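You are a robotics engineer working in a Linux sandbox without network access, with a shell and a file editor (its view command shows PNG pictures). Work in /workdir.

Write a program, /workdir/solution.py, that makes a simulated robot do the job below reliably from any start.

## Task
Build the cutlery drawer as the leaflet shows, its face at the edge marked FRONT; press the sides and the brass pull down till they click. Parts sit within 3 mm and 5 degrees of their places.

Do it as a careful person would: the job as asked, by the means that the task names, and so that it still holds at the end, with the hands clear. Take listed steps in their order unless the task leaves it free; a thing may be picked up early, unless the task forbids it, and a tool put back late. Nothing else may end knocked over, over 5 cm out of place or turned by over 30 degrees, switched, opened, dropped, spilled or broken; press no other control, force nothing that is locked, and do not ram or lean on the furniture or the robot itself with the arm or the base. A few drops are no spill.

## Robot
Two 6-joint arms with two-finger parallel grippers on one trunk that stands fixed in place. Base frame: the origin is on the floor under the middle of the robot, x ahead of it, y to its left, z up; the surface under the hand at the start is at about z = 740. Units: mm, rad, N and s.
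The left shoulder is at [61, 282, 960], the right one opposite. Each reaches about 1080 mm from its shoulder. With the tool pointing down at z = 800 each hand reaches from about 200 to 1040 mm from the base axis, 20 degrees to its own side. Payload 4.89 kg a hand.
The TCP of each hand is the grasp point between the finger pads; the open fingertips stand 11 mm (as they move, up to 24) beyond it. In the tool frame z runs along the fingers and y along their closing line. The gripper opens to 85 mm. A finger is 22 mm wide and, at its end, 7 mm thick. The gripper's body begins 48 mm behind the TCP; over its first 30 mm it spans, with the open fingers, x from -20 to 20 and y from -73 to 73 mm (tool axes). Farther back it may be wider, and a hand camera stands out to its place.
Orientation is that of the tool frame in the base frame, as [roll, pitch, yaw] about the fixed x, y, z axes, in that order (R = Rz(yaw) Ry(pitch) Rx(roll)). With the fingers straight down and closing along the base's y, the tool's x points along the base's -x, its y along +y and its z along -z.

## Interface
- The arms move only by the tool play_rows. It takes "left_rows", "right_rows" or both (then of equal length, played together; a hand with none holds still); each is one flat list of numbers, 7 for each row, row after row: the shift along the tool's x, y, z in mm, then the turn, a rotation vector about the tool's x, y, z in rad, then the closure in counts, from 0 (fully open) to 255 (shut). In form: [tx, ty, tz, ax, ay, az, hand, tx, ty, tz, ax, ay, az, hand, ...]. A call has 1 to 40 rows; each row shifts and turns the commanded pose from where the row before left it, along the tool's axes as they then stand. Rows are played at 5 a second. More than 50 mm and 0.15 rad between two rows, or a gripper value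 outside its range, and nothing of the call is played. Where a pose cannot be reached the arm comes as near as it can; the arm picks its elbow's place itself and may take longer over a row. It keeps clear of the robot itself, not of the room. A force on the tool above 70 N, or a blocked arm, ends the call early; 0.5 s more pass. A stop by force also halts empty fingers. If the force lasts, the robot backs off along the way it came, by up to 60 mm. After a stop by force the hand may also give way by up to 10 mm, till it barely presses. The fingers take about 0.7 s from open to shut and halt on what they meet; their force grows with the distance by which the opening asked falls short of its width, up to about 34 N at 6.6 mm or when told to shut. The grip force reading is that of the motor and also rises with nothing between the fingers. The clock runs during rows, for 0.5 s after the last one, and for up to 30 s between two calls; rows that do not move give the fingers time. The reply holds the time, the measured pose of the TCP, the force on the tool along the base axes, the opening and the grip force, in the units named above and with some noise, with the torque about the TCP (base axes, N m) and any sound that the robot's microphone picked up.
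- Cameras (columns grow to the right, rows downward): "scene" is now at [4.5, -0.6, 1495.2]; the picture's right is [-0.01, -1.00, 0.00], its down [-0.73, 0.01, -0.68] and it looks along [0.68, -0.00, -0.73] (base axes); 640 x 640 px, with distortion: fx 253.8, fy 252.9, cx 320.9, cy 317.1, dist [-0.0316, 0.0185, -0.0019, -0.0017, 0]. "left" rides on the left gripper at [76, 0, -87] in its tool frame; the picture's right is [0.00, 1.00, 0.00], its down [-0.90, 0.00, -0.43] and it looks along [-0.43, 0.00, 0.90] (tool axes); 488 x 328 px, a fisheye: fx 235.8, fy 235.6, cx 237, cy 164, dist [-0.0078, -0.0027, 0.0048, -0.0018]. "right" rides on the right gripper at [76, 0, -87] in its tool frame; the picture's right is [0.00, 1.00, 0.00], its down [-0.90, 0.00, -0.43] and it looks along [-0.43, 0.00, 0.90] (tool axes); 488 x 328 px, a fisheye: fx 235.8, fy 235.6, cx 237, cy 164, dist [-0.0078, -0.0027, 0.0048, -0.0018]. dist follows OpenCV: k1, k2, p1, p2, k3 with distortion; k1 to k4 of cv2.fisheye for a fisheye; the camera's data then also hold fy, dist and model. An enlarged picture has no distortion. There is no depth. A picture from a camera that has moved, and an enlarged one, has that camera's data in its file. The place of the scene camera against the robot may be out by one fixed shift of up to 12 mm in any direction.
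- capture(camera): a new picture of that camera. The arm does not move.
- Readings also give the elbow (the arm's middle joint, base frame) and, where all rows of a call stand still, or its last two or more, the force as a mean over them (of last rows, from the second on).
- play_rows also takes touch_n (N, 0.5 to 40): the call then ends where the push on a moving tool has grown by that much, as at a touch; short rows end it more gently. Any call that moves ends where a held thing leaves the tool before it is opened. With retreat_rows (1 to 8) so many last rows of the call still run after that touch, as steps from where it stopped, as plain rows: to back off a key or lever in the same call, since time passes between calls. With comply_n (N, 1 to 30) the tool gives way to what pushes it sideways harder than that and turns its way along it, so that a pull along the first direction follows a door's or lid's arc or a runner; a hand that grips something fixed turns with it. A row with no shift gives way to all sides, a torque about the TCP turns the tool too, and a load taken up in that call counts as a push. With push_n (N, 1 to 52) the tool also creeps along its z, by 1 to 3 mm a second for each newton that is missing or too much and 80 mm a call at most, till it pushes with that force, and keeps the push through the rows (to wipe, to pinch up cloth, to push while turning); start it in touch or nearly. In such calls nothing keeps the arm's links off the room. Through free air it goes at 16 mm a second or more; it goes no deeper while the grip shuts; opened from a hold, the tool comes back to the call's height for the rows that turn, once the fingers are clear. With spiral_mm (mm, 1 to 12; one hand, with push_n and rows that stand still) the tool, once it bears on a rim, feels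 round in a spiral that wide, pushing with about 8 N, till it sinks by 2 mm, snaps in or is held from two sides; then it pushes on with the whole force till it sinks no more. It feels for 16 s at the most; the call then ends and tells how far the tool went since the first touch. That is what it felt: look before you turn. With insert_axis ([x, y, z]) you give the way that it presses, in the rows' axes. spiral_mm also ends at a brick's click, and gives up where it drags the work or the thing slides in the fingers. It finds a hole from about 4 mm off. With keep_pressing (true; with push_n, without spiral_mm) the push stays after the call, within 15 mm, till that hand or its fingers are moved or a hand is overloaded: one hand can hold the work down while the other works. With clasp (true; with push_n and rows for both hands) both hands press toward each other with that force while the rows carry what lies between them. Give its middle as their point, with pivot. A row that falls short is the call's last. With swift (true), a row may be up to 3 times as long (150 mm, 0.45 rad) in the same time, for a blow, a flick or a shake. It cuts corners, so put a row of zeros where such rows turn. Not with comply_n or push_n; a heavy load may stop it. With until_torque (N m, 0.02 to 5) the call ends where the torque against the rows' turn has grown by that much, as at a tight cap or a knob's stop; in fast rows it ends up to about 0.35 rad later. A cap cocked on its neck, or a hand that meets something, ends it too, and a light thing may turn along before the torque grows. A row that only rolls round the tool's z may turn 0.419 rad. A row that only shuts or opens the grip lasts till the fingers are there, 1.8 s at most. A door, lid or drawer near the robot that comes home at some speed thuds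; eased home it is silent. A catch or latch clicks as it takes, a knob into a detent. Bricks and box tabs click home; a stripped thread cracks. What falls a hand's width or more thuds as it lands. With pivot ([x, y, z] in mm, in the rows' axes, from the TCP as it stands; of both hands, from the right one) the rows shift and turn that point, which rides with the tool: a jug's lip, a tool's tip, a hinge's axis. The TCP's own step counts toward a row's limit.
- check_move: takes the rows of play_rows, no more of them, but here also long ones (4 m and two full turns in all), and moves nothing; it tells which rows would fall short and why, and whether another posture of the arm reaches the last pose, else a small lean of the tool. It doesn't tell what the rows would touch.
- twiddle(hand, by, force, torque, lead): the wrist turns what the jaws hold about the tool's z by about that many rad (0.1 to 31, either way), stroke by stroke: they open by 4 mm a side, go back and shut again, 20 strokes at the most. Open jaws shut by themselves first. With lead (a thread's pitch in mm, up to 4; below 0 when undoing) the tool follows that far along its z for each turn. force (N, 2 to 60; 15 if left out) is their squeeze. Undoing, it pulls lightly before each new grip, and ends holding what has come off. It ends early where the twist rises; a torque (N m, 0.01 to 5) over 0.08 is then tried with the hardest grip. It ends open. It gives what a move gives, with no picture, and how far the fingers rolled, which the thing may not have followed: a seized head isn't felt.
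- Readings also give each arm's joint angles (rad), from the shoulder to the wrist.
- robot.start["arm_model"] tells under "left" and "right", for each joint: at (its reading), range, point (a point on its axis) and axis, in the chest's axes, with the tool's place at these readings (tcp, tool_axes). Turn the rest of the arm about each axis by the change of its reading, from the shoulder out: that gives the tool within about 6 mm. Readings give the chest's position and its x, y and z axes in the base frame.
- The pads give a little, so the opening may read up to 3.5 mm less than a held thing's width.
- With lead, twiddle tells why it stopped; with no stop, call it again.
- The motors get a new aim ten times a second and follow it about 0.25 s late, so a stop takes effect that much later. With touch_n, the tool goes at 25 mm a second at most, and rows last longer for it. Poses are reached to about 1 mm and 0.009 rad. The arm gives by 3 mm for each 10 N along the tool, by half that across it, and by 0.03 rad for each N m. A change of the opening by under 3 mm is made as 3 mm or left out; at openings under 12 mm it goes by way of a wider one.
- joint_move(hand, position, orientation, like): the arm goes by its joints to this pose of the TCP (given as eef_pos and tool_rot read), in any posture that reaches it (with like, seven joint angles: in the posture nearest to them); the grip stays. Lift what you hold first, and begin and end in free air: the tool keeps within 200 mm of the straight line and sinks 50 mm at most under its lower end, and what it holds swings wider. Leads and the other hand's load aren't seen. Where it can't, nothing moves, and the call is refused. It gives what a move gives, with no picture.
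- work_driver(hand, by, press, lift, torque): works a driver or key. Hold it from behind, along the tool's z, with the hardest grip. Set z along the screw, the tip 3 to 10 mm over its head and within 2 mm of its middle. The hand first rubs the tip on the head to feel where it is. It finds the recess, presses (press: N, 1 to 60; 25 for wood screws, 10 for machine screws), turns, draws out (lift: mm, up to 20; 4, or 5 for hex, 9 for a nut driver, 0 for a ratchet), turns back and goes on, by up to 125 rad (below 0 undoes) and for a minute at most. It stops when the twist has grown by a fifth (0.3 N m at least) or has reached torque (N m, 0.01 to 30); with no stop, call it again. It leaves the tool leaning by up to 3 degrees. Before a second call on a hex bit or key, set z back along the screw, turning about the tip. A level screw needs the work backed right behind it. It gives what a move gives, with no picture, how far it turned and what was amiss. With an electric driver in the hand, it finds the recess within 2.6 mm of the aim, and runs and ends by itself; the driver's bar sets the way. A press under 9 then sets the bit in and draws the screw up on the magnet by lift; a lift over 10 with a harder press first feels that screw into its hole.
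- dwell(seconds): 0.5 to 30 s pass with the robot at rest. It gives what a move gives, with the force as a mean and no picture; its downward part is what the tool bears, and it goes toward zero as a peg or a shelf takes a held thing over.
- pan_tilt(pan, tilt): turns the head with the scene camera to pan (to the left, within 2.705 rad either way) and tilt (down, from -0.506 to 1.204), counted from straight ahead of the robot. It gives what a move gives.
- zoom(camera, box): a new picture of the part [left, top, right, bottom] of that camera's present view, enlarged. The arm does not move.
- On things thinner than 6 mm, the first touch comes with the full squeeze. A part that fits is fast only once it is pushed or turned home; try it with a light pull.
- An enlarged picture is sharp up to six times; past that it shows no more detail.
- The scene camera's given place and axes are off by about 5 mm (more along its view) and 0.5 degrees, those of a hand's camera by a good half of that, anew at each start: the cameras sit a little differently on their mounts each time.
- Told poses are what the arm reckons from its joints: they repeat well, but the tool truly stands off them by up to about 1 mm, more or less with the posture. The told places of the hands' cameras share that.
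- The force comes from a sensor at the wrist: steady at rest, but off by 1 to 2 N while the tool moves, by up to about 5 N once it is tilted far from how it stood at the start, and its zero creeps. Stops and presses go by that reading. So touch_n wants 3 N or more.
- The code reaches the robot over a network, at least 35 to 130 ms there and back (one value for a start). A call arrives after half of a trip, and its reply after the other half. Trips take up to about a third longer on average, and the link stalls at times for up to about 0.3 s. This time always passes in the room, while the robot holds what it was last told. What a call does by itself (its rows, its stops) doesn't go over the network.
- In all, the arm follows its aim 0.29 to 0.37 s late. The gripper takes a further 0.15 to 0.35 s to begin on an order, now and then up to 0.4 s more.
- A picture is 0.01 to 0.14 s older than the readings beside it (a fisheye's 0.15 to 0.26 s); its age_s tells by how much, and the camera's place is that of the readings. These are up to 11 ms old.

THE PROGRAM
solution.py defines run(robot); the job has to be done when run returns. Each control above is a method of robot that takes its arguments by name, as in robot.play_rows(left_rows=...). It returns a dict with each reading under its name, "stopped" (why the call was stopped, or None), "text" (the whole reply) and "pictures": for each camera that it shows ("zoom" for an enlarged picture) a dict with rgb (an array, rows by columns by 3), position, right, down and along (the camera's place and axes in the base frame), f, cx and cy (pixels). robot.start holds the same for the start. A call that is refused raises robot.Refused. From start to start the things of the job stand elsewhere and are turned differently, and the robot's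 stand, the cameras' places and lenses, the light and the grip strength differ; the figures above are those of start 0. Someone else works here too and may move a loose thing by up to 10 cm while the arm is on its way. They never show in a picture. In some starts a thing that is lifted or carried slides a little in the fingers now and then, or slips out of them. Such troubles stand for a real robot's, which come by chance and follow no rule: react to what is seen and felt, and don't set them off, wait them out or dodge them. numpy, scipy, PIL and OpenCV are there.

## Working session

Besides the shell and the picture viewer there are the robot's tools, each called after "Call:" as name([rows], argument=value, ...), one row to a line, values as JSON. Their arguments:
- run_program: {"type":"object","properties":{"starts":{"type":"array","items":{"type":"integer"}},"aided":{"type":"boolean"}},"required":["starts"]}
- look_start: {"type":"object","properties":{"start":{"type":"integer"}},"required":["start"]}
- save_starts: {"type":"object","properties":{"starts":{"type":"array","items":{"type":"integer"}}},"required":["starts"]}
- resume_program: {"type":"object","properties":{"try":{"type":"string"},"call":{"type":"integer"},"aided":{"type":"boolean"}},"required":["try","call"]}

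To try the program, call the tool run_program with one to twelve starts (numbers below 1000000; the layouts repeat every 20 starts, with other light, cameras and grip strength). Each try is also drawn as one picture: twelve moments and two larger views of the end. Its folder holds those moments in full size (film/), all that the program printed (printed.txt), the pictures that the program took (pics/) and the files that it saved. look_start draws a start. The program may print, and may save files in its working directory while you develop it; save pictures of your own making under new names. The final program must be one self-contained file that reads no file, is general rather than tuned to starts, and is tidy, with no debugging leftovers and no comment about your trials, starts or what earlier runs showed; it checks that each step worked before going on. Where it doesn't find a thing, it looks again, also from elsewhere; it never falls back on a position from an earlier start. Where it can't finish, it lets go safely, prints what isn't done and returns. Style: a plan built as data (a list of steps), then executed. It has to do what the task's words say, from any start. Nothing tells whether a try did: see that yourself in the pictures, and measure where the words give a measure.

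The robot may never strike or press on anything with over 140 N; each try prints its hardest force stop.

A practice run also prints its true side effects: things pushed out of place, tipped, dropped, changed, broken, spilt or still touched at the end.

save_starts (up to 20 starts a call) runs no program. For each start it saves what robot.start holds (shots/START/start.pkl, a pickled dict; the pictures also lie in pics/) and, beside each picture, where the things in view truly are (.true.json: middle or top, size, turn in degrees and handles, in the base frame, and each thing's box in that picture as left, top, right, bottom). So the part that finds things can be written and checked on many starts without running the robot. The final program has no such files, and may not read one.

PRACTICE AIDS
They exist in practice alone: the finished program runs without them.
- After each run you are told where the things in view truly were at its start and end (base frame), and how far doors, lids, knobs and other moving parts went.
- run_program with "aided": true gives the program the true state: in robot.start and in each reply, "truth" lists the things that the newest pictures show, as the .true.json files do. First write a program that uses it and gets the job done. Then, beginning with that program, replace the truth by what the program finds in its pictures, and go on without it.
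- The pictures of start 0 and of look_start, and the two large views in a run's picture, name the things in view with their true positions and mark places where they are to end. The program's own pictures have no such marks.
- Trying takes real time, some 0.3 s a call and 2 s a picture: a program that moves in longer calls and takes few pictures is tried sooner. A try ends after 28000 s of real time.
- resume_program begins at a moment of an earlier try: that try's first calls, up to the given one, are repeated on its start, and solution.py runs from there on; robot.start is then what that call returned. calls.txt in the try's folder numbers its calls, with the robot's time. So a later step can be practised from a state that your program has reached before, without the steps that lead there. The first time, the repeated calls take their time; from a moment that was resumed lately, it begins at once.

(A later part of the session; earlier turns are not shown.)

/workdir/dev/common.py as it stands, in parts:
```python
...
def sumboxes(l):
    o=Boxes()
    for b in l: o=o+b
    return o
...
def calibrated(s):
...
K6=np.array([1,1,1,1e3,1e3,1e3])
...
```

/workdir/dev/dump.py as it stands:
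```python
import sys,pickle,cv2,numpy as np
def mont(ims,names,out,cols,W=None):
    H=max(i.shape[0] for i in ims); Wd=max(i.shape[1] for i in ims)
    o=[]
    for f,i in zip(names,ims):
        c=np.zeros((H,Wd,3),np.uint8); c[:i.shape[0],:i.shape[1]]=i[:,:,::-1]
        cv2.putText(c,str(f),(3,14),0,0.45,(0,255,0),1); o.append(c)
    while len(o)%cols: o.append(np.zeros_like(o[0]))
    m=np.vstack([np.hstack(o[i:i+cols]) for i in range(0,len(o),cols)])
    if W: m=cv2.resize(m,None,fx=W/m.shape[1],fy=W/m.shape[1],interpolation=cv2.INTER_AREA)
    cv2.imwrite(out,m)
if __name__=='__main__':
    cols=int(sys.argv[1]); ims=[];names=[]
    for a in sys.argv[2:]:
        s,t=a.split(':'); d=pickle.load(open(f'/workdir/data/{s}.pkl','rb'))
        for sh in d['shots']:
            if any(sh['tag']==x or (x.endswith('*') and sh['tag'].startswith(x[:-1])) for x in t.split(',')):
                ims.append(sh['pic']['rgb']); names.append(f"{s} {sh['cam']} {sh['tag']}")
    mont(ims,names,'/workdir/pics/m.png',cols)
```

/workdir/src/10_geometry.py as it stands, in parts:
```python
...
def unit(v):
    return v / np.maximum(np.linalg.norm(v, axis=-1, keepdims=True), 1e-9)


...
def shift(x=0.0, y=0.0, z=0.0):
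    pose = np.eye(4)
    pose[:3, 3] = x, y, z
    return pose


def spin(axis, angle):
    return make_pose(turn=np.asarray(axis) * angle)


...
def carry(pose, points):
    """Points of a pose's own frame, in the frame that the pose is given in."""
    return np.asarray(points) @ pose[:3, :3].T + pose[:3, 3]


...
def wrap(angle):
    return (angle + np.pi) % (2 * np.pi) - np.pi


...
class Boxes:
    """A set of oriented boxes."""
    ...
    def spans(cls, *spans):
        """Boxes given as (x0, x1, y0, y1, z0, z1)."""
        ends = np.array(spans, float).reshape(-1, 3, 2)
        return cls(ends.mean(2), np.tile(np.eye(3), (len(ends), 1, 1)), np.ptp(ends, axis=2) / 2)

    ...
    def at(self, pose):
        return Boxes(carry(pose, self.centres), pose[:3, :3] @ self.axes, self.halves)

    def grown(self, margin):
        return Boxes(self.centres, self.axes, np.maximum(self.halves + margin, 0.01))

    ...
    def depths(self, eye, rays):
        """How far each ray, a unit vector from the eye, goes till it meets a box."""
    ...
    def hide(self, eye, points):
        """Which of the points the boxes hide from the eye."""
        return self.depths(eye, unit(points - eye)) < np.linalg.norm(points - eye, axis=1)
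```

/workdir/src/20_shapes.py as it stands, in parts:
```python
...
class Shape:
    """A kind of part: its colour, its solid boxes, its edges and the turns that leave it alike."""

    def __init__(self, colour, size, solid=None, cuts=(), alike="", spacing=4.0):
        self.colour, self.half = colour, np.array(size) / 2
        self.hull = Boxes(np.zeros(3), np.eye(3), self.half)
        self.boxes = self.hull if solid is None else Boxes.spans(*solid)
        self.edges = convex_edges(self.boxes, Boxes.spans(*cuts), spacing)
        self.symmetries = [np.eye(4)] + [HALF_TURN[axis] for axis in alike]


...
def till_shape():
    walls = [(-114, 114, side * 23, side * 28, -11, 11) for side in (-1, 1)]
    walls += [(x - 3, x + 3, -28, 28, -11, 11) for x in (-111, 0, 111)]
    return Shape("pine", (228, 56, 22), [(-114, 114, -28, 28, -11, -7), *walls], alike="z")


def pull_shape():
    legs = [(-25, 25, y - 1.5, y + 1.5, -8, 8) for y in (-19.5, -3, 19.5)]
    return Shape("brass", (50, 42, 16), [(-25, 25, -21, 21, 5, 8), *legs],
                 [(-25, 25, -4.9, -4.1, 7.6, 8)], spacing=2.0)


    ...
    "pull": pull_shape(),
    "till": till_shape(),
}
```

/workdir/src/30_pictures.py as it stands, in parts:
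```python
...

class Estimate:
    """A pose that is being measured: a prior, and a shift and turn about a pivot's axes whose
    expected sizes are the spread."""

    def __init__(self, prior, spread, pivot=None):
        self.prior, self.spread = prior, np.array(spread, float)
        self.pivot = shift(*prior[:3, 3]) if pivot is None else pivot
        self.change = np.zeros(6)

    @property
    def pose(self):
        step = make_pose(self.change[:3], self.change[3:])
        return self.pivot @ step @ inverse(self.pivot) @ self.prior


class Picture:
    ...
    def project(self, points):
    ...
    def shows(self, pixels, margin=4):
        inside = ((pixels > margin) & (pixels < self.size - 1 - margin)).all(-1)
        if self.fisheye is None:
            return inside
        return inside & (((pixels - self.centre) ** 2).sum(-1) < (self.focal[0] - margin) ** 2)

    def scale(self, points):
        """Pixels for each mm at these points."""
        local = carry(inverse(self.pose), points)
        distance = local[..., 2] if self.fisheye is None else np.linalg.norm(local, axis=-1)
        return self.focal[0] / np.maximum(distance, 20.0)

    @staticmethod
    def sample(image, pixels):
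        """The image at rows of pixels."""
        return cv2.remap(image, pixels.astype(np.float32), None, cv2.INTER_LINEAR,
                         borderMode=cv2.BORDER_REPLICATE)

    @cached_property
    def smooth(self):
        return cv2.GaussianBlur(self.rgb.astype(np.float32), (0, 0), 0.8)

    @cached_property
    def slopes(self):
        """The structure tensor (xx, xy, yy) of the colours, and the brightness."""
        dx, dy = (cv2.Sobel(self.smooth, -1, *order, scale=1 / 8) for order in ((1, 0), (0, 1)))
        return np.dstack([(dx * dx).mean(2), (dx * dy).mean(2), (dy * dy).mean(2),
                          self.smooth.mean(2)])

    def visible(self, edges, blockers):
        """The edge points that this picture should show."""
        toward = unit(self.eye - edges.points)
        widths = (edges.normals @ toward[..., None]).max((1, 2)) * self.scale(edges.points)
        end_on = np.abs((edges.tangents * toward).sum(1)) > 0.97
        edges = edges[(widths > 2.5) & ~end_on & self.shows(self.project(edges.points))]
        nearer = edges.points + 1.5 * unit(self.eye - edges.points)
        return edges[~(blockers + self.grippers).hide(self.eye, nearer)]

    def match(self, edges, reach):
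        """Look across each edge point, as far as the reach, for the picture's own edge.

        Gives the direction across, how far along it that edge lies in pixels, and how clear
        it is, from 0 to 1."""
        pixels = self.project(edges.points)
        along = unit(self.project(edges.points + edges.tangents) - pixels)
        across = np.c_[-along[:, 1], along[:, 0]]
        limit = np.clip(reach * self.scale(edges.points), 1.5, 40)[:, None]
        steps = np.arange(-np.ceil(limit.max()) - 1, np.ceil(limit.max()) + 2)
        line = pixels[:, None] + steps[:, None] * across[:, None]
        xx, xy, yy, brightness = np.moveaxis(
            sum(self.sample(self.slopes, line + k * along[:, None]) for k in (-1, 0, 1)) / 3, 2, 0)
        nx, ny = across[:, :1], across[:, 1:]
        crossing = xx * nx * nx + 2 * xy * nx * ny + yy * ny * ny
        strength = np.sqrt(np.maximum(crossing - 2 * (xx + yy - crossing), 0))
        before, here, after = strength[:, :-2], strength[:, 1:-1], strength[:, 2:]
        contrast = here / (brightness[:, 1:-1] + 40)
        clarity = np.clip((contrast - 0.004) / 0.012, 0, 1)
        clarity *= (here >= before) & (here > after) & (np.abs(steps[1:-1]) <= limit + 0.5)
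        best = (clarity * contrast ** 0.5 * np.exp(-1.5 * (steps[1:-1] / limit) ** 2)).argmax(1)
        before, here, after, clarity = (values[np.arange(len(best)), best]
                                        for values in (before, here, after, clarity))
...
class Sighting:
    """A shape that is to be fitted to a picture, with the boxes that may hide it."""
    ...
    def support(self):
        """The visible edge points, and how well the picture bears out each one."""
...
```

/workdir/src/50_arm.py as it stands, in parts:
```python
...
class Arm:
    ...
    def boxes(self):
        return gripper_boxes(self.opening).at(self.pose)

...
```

View /workdir/pics/m.png

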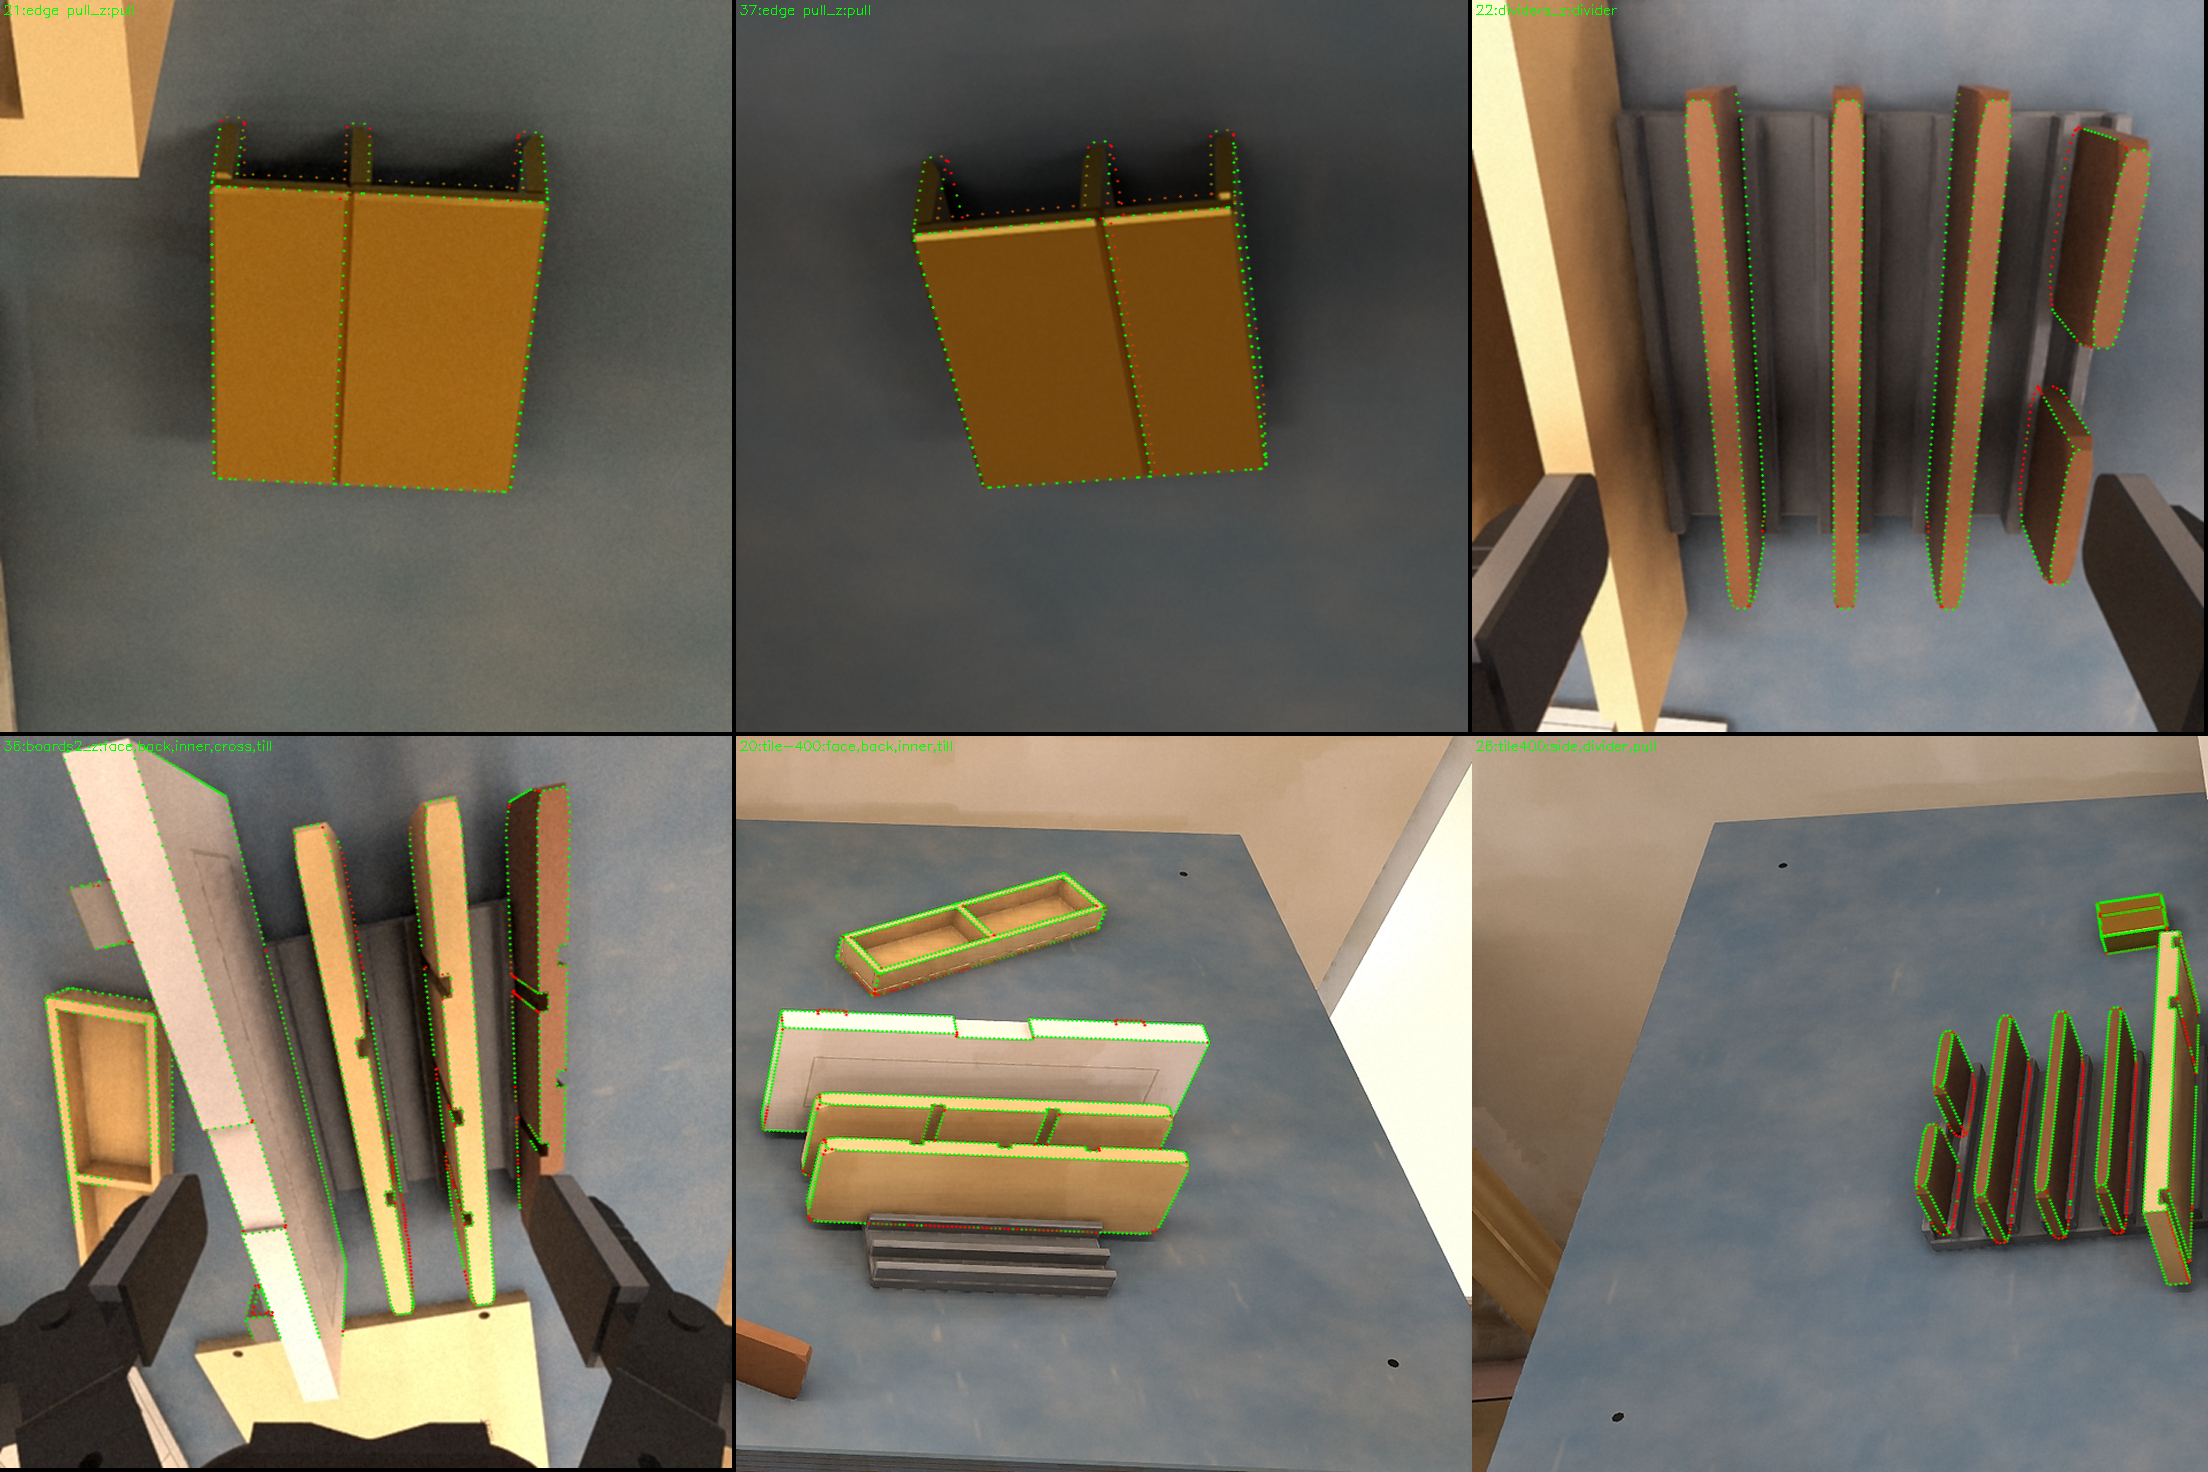

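```bash
cd /workdir; cat > dev/t_col.py <<'EOF'
exec(open('/workdir/dev/common.py').read())
rng=np.random.default_rng(0)
R={}
for s in range(20,40):
    d,m,pics,parts=calibrated(s)
    allb=sumboxes([SHAPES[n].boxes.at(P) for n,P,t in parts])
    X0,Y0=[P[:2,3]-(0,220) for n,P,t in parts if n=='right side'][0]
    for p in pics:
        if p.tag=='scene': continue
        L=np.log(p.smooth+6); C=np.dstack([L[...,0]-L[...,2],L[...,1]-(L[...,0]+L[...,2])/2,L.mean(2)])
        T=np.c_[rng.uniform(X0-250,X0+170,3000),rng.uniform(Y0-600,Y0+600,3000),np.full(3000,740)]
        px=p.project(T); ok=p.shows(px)&~(allb.grown(4)+p.grippers).hide(p.eye,T)
        if ok.sum()<20: continue
        c=p.sample(C,px[ok][None])[0]; ref=np.median(c,0)
        kind='scene' if p.cam=='scene' else ('zoom' if p.tag.endswith('_z') else 'fish')
        R.setdefault(('ref',kind),[]).append(ref[None]); R.setdefault(('table',kind),[]).append(c[:200]-ref)
        for n,P,t in parts:
            if t.get('tilt',0)>1: continue
            sh=SHAPES[n]; q=rng.uniform(-1,1,(300,3))*(sh.half-2); ax=rng.integers(1,3,300); sg=np.where(ax==2,1,rng.choice([-1,1],300))
            q[np.arange(300),ax]=sg*(sh.half[ax]+0.3); w=carry(P,q); px=p.project(w)
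            nrm=np.eye(3)[ax]*sg[:,None]@P[:3,:3].T
            ok=p.shows(px)&~(allb+p.grippers).hide(p.eye,w+nrm)&((unit(p.eye-w)*nrm).sum(1)>0.3)&((w[:,2]>768)|(ax==2))
            if n=='till': ok&=(ax==1)|(abs(q[:,1])>24)
            for a in (1,2):
                o=ok&(ax==a)
                if o.sum(): R.setdefault((sh.colour+str(a),kind),[]).append(p.sample(C,px[o][None])[0][:40]-ref)
for k in sorted(R):
    v=np.concatenate(R[k]); print(k,*[np.percentile(v[:,i],[2,15,50,85,98]) for i in range(3)])
EOF
python3 dev/t_col.py
```

```text
('brass2', 'fish') [0.37 1.03 1.44 1.59 1.67] [0.05 0.18 0.31 0.38 0.4 ] [-0.52 -0.37 -0.26 -0.13  0.41]
('brass2', 'scene') [0.94 1.43 1.56 1.63 1.7 ] [0.14 0.3  0.34 0.37 0.39] [-0.59 -0.47 -0.4  -0.27 -0.04]
('brass2', 'zoom') [1.31 1.53 1.59 1.64 1.72] [0.31 0.36 0.38 0.4  0.43] [-0.55 -0.4  -0.18 -0.07  0.05]
('pine1', 'fish') [0.7  0.77 0.84 0.97 1.1 ] [0.04 0.06 0.08 0.1  0.12] [-1.01 -0.68 -0.23  0.01  0.13]
('pine1', 'scene') [0.74 0.78 0.82 0.88 0.96] [0.06 0.07 0.08 0.09 0.11] [-0.64 -0.36 -0.1   0.04  0.13]
('pine1', 'zoom') [0.68 0.73 0.79 0.98 1.09] [0.03 0.04 0.06 0.07 0.09] [-0.95 -0.78 -0.29  0.04  0.22]
('pine2', 'fish') [0.28 0.44 0.57 0.71 0.79] [0.05 0.07 0.08 0.11 0.14] [0.06 0.3  0.44 0.56 0.68]
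('pine2', 'scene') [0.44 0.57 0.7  0.76 0.82] [0.05 0.07 0.08 0.09 0.14] [0.02 0.43 0.49 0.55 0.63]
('pine2', 'zoom') [0.34 0.49 0.68 0.75 0.8 ] [0.06 0.07 0.08 0.11 0.15] [0.11 0.32 0.55 0.69 0.79]
('ref', 'fish') [-0.64 -0.1  -0.03  0.03  0.08] [-0.01 -0.    0.01  0.02  0.11] [4.53 4.67 4.81 4.93 5.04]
('ref', 'scene') [-0.17 -0.11 -0.05  0.    0.09] [-0.01  0.    0.02  0.02  0.03] [4.47 4.59 4.68 4.8  4.95]
('ref', 'zoom') [-0.13 -0.1  -0.02  0.03  0.09] [-0.01 -0.    0.01  0.02  0.04] [4.39 4.46 4.61 4.77 4.85]
('table', 'fish') [-0.08 -0.04 -0.    0.05  0.23] [-0.02 -0.01  0.    0.01  0.01] [-0.87 -0.23  0.    0.12  0.23]
('table', 'scene') [-0.08 -0.05  0.    0.05  0.2 ] [-0.02 -0.01 -0.    0.01  0.01] [-0.65 -0.12 -0.    0.07  0.14]
('table', 'zoom') [-0.09 -0.05  0.    0.21  0.31] [-0.02 -0.01  0.    0.01  0.02] [-1.24 -0.64  0.    0.18  0.31]
('walnut1', 'fish') [0.71 0.87 1.05 1.2  1.36] [-0.06 -0.04 -0.01  0.03  0.09] [-1.65 -1.44 -1.19 -0.8  -0.42]
('walnut1', 'scene') [0.74 0.82 0.9  1.01 1.12] [-0.07 -0.05 -0.03 -0.    0.02] [-1.36 -1.24 -1.1  -0.84 -0.59]
('walnut1', 'zoom') [0.68 0.74 0.83 0.95 1.15] [-0.09 -0.06 -0.04 -0.01  0.02] [-1.25 -1.1  -0.95 -0.8  -0.63]
('walnut2', 'fish') [0.41 0.65 0.85 0.94 1.  ] [-0.05 -0.04 -0.02 -0.01  0.02] [-0.48 -0.33 -0.21 -0.05  0.11]
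('walnut2', 'scene') [0.67 0.94 0.99 1.02 1.06] [-0.04 -0.02 -0.01 -0.    0.01] [-0.3  -0.24 -0.19 -0.13 -0.06]
('walnut2', 'zoom') [0.68 0.84 0.91 0.97 1.02] [-0.04 -0.03 -0.01 -0.    0.01] [-0.29 -0.17 -0.06  0.07  0.16]
('white1', 'fish') [0.22 0.28 0.33 0.36 0.46] [-0.03 -0.02 -0.02 -0.01  0.01] [-0.45 -0.18  0.14  0.31  0.46]
('white1', 'scene') [0.27 0.31 0.33 0.36 0.44] [-0.03 -0.02 -0.02 -0.01  0.  ] [-0.09  0.08  0.29  0.39  0.48]
('white1', 'zoom') [0.22 0.25 0.3  0.33 0.36] [-0.03 -0.03 -0.02 -0.01 -0.01] [-0.03  0.1   0.21  0.38  0.51]
('white2', 'fish') [0.03 0.11 0.21 0.27 0.35] [-0.03 -0.02 -0.    0.02  0.05] [0.33 0.48 0.59 0.72 0.87]
('white2', 'scene') [0.06 0.16 0.25 0.29 0.32] [-0.03 -0.02 -0.01  0.01  0.03] [0.42 0.69 0.74 0.77 0.8 ]
('white2', 'zoom') [0.14 0.24 0.27 0.29 0.31] [-0.03 -0.02 -0.02 -0.01  0.02] [0.33 0.47 0.6  0.77 0.86]
```

```bash
cd /workdir; cat > dev/t_leaf.py <<'EOF'
exec(open('/workdir/dev/common.py').read())
ims=[]
for s in (20,22,24,31):
    d,m,pics,parts=calibrated(s)
    X0,Y0=[P[:2,3]-(0,220) for n,P,t in parts if n=='right side'][0]
    p=pics[0]
    dist=d['shots'][0]['pic']['dist']
    c=p.project(np.array([[X0+230,Y0,860]]))[0].astype(int)
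    crop=p.rgb[c[1]-60:c[1]+60,c[0]-70:c[0]+70]
    ims.append(cv2.resize(crop,None,fx=3,fy=3,interpolation=cv2.INTER_CUBIC))
    L=np.log(p.smooth+6)
    q=[p for p in pics if p.tag=='tile0'][0]
    xs,ys=np.meshgrid(np.arange(X0+330,X0+100,-1.),np.arange(Y0+290,Y0-270,-1.),indexing='ij')
    ims.append(q.sample(q.rgb,q.project(np.dstack([xs,ys,0*xs+740]))))
    print(s,X0,Y0,c)
mont([ims[i] for i in (0,1,2,3,4,5,6,7)],['']*8,'pics/m.png',2)
EOF
python3 dev/t_leaf.py
```

```text
20 815.0 5.0 [335 194]
22 765.0 -145.0 [305 224]
24 865.0 -145.0 [329 243]
31 715.0 55.0 [310 260]
```

View /workdir/pics/m.png

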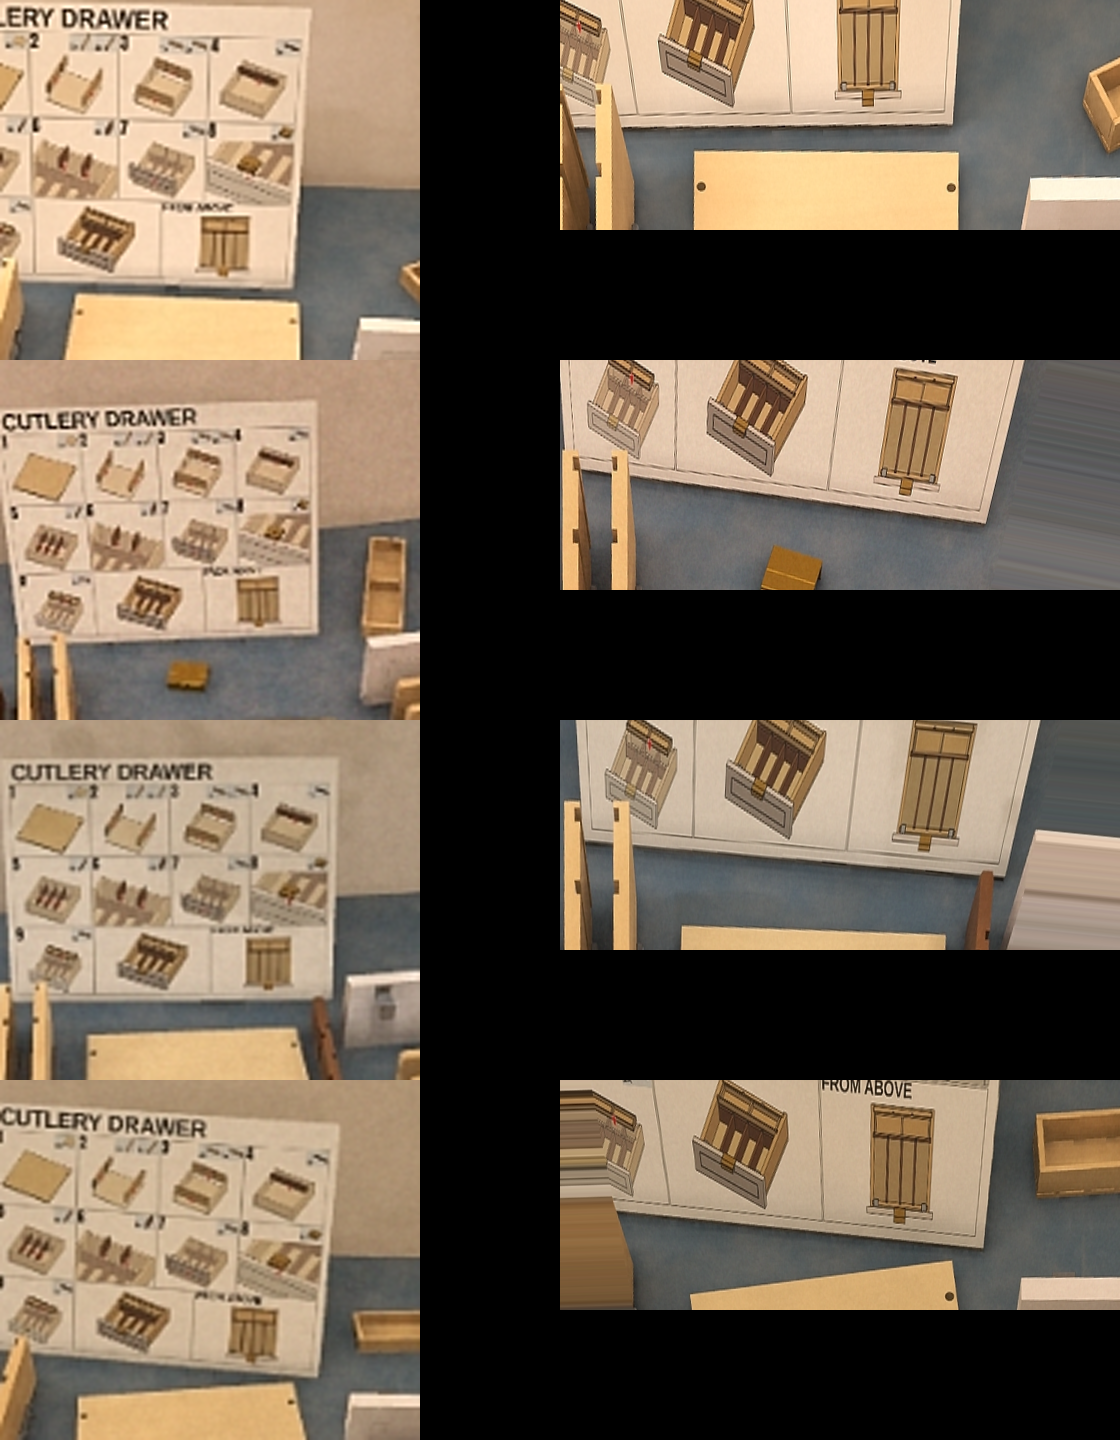

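```bash
cd /workdir; cat > dev/t_leaf.py <<'EOF'
exec(open('/workdir/dev/common.py').read())
d,m,pics,parts=calibrated(24)
X0,Y0=865,-145
allb=sumboxes([SHAPES[n].boxes.grown(2).at(P) for n,P,t in parts])
p0=pics[0]; dist=d['shots'][0]['pic']['dist']
Kc=np.array([[p0.focal[0],0,p0.centre[0]],[0,p0.focal[1],p0.centre[1]],[0,0,1]])
p0.rgb=cv2.undistort(p0.rgb,Kc,dist)
for H in (280,297,310):
  for lean in (0.15,0.25,0.35):
    sh=Shape('white',(420,2,H),spacing=8)
    foot=shift(X0+195,Y0+55,740)@spin(Z,-np.pi/2-0.107)
    e=Estimate(foot@spin(X,-lean)@shift(z=H/2),[5,5,2,.1,.005,.03],foot)
    S=[Sighting(p,sh,e,allb) for p in pics if p.tag in('scene','tile0','tile400','bottom0','bottom1')]
    fit(S,[e],(10,6,3,1.5))
    print(H,lean,e.change*K6,[round(float(x.support()[1].mean()),2) for x in S if len(x.support()[1])])
EOF
python3 dev/t_leaf.py
```

```text
280 0.15 [  -1.07   -8.19    2.74 -334.78   -1.36   17.6 ] [0.71, 0.8, 0.94, 0.92, 0.98, 0.97]
280 0.25 [  -1.07   -8.44    2.97 -239.29   -1.33   16.71] [0.71, 0.82, 0.94, 0.93, 0.98, 0.98]
280 0.35 [  -1.08   -8.67    3.17 -143.43   -1.28   15.98] [0.71, 0.84, 0.94, 0.94, 0.97, 0.98]
297 0.15 [  -1.06   -8.32    2.88 -336.1    -2.01   16.84] [0.81, 0.81, 0.94, 0.93, 0.97, 0.97]
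297 0.25 [  -1.07   -8.54    3.08 -239.98   -1.96   16.03] [0.81, 0.83, 0.94, 0.93, 0.97, 0.97]
297 0.35 [  -1.07   -8.73    3.25 -143.63   -1.87   15.37] [0.81, 0.85, 0.94, 0.94, 0.97, 0.98]
310 0.15 [  -1.06   -8.21    2.77 -333.72   -1.24   17.67] [0.67, 0.8, 0.94, 0.93, 0.98, 0.97]
310 0.25 [  -1.06   -8.56    3.09 -240.06   -1.41   16.71] [0.67, 0.83, 0.94, 0.93, 0.97, 0.98]
310 0.35 [  -1.07   -8.76    3.27 -143.69   -1.32   15.99] [0.67, 0.84, 0.94, 0.94, 0.97, 0.98]
```

```bash
cd /workdir
python3 - <<'EOF'
s=open('/workdir/src/20_shapes.py').read()
s=s.replace('''    def __init__(self, colour, size, solid=None, cuts=(), alike="", spacing=4.0):
        self.colour, self.half = colour, np.array(size) / 2
        self.hull = Boxes(np.zeros(3), np.eye(3), self.half)
        self.boxes = self.hull if solid is None else Boxes.spans(*solid)
''','''    def __init__(self, colour, size, solid=None, cuts=(), alike="", spacing=4.0):
        self.colour, self.half = colour, np.array(size) / 2
        self.hull = self.holds = Boxes(np.zeros(3), np.eye(3), self.half)
        self.boxes = self.hull if solid is None else Boxes.spans(*solid)
''')
s=s.replace('''    """A kind of part: its colour, its solid boxes, its edges and the turns that leave it alike."""''','''    """A kind of part: its colour, its solid boxes, the boxes to hold it by, its edges and the
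    half turns that leave it alike."""''')
s=s.replace('''    return Shape("pine", (228, 56, 22), [(-114, 114, -28, 28, -11, -7), *walls], alike="z")''','''    shape = Shape("pine", (228, 56, 22), [(-114, 114, -28, 28, -11, -7), *walls], alike="z")
    shape.holds = shape.hull + shape.boxes[[1, 2, 4]]
    return shape''')
s=s.replace("[(-25, 25, -4.9, -4.1, 7.6, 8)]","[(-25, 25, -4.6, -3.6, 7.6, 8)]")
s=s.replace('''    "till": till_shape(),
''','''    "till": till_shape(),
    "leaflet": Shape("white", (420, 4, 297), spacing=8.0),
''')
open('/workdir/src/20_shapes.py','w').write(s)
s=open('/workdir/src/30_pictures.py').read()
s=s.replace('''    def visible(self, edges, blockers):
        """The edge points that this picture should show."""
        toward''','''    @cached_property
    def tints(self):
        """Warmth, greenness and lightness of each pixel, counted from those of the blue table."""
        red, green, blue = np.moveaxis(np.log(self.smooth + 6), 2, 0)
        tints = np.dstack([red - blue, green - (red + blue) / 2, (red + green + blue) / 3])
        spots = np.mgrid[450:1100:10, -650:650:10, TABLE:TABLE + 1].reshape(3, -1).T
        pixels = self.project(spots)
        seen = tints[tuple(pixels[self.shows(pixels)].astype(int).T[::-1])]
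        seen = seen[seen[:, 2] > 3.9] if np.any(seen[:, 2] > 3.9) else tints.reshape(-1, 3)
        return tints - np.median(seen[seen[:, 0] < np.percentile(seen[:, 0], 15) + 0.12], 0)

    def coloured(self, colour):
        """A mask of the pixels that have this colour."""
        low, high = np.array(TINTS[colour]).T
        return ((self.tints > low) & (self.tints < high)).all(2)

    @cached_property
    def ridges(self):
        """The pixels on thin edges, the direction across each, and for each of eight directions
        the distance from every pixel to the nearest edge that runs so."""
        xx, xy, yy, brightness = np.moveaxis(cv2.GaussianBlur(self.slopes, (0, 0), 0.7), 2, 0)
        contrast = np.sqrt(np.hypot(xx - yy, 2 * xy)) / (brightness + 40)
        angle = np.arctan2(2 * xy, xx - yy) / 2
        across = np.dstack([np.cos(angle), np.sin(angle)])
        pixels = np.dstack(np.meshgrid(*map(np.arange, self.size)))
        on_edge = contrast > 0.012
        for side in (-1, 1):
            on_edge &= contrast >= self.sample(contrast, pixels + side * across)
        near = [np.abs(wrap(2 * angle - k * np.pi / 4)) < 0.75 for k in range(8)]
        distances = [cv2.distanceTransform(np.uint8(~(on_edge & n)), cv2.DIST_L2, 3) for n in near]
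        return pixels[on_edge], across[on_edge], np.array(distances)

    def visible(self, edges, blockers):
        """The edge points that this picture should show."""
        toward''')
s=s.replace('''class Estimate:''','''TABLE = 740.0
TINTS = {"table": ((-0.2, 0.17), (-0.04, 0.04), (-0.7, 0.4)),
         "pine": ((0.3, 1.25), (0.035, 0.17), (-1.2, 1.2)),
         "walnut": ((0.58, 1.5), (-0.11, 0.035), (-1.9, 0.35)),
         "brass": ((0.9, 2.2), (0.17, 0.6), (-1.6, 0.7)),
         "white": ((0.0, 0.55), (-0.06, 0.06), (-0.2, 1.3))}


class Estimate:''')
open('/workdir/src/30_pictures.py','w').write(s)
EOF
cat > src/40_search.py <<'EOF'
# ---------------------------------------------------------------------------------------------
# The search for a shape whose pose is not known
# ---------------------------------------------------------------------------------------------

RESTING = (6.0, 6.0, 0.7, 0.004, 0.004, 0.06)
LEANING = (8.0, 8.0, 12.0, 0.12, 0.12, 0.08)


class Scan:
    """Rates many poses of a shape at once against one picture.  The rest is the shape's pose
    but for its place on the table and its turn about the upright."""

    def __init__(self, picture, shape, rest, known, random):
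        self.picture, self.rest, self.random = picture, rest, random
        self.coloured = picture.coloured(shape.colour)
        self.depths = picture.depths(known)
        edges = shape.edges
        rises = unit(edges.normals) @ rest[2, :3]
        upper = (rises.max(1) > 0.4) & ~shape.boxes.hide(500 * rest[2, :3], edges.points * 1.02)
        self.upper = edges[upper & (np.abs(edges.tangents @ rest[2, :3]) < 0.2)]
        self.probes = (edges[random.choice(np.flatnonzero(upper), 56)]
                       + edges[random.choice(np.flatnonzero(~upper), 32)])
        self.weights = np.r_[np.ones(56), np.full(32, 0.6)]

    def guesses(self, count, near, radius):
        """Poses that lay one of the shape's upper edges on an edge of the right colour."""
        picture = self.picture
        pixels, across, _ = picture.ridges
        columns, rows = pixels.T
        beside = cv2.erode(np.uint8(self.coloured), np.ones((3, 3), np.uint8))
        beside = cv2.dilate(beside, np.ones((7, 7), np.uint8))[rows, columns] > 0
        eye, rays = picture.eye, picture.rays(pixels)
        ground = eye + rays * (self.rest[2, 3] - eye[2]) / np.minimum(rays[:, 2:], -0.1)
        wanted = beside & np.isinf(self.depths[rows // 4, columns // 4].clip(max=None) * 0 + np.inf)
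        wanted &= np.linalg.norm(ground[:, :2] - near[:2], axis=1) < radius
        if wanted.sum() < 20:
            return np.zeros((0, 4, 4))
        chosen = self.random.choice(np.flatnonzero(wanted), count)
        edges = self.upper.at(self.rest)[self.random.integers(len(self.upper.points), size=count)]
        along = across[chosen] @ [[0, 1], [-1, 0]] * self.random.choice((-1, 1), (count, 1))
        first, second = (eye + rays * (edges.points[:, 2:] - eye[2]) / np.minimum(rays[:, 2:], -0.1)
                         for rays in (rays[chosen], picture.rays(pixels[chosen] + along)))
        yaws = (np.arctan2(*(second - first).T[1::-1]) - np.arctan2(*edges.tangents.T[1::-1]))
        turns = Rotation.from_euler("z", yaws[:, None]).as_matrix()
        poses = np.tile(self.rest, (count, 1, 1))
        poses[:, :3, :3] = turns @ self.rest[:3, :3]
        poses[:, :2, 3] = (first - (turns @ edges.points[..., None])[..., 0])[:, :2]
        return poses

    def rate(self, poses, tolerance):
        """How well each pose agrees with the picture's edges and colours, from 0 to 1."""
        picture, probes = self.picture, self.probes
        turns, places = poses[:, :3, :3].transpose(0, 2, 1), poses[:, None, :3, 3]
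        points = probes.points @ turns + places
        eye = (picture.eye - places) @ poses[:, :3, :3]
        facing = np.einsum("mnj,nkj->mnk", eye - probes.points, probes.normals).max(2) > 0
        pixels = picture.project(points)
        along = picture.project(points + probes.tangents @ turns) - pixels
        inner = picture.project((probes.points - 2 * unit(probes.normals).sum(1)) @ turns + places)
        shown = picture.shows(pixels) & picture.shows(inner)
        (columns, rows), (inner_columns, inner_rows) = (
            np.moveaxis(np.rint(p).astype(int) * shown[..., None], 2, 0) for p in (pixels, inner))
        shown &= np.linalg.norm(points - picture.eye, axis=2) < self.depths[rows // 4, columns // 4] - 8
        direction = np.rint(np.arctan2(along[..., 0], -along[..., 1]) * 8 / np.pi).astype(int) % 8
        allowed = 1.0 + tolerance * picture.scale(places)
        on_edge = np.maximum(1 - picture.ridges[2][direction, rows, columns] / allowed, 0)
        values = np.where(shown, (0.3 + 0.7 * on_edge) * (0.2 + 0.8 * self.coloured[inner_rows, inner_columns]), 0.35)
        return (values * facing) @ self.weights / (facing @ self.weights + 1e-9)

    def climb(self, poses, spread):
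        """Improve each pose by trying smaller and smaller random changes."""
        for size in (1.0, 0.6, 0.4, 0.2):
            changes = self.random.normal(size=(len(poses), 40, 6)) * size * np.array(spread)
            changes *= self.random.random(changes.shape) < 0.6
            changes[:, 0] = 0
            trials = np.repeat(poses, 40, 0)
            turns = Rotation.from_rotvec(changes[..., 3:].reshape(-1, 3)).as_matrix()
            trials[:, :3, :3] = turns @ trials[:, :3, :3]
            trials[:, :3, 3] += changes[..., :3].reshape(-1, 3)
            rates = self.rate(trials, 1 + 5 * size).reshape(-1, 40)
            poses = trials[np.arange(len(poses)) * 40 + rates.argmax(1)]
        return poses, rates.max(1)


def distinct(poses, rates, count, apart):
    """The best rated poses that differ from each other."""
    marks = np.concatenate([poses[:, :3, 3], 40 * poses[:, :3, :3].reshape(-1, 9)], 1)
    rates, chosen = rates.copy(), []
    while len(chosen) < count and rates.max(initial=0) > 0:
        chosen.append(rates.argmax())
        rates[np.linalg.norm(marks - marks[chosen[-1]], axis=1) < apart] = 0
    return poses[chosen]


def candidates(pictures, shape, rests, known, spread, near, radius, count=6):
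    """The likeliest poses of the shape within the radius of a point."""
    random = np.random.default_rng(0)
    found, ratings = [np.zeros((0, 4, 4))], [np.zeros(0)]
    for picture, rest in itertools.product(pictures, rests):
        scan = Scan(picture, shape, rest, known, random)
        poses = scan.guesses(3000, near, radius)
        if len(poses):
            poses, rates = scan.climb(distinct(poses, scan.rate(poses, 5.0), 10, 12), spread)
            found.append(poses)
            ratings.append(rates)
    return distinct(np.concatenate(found), np.concatenate(ratings), count, 8)


EOF
```

```text
(no output)
```

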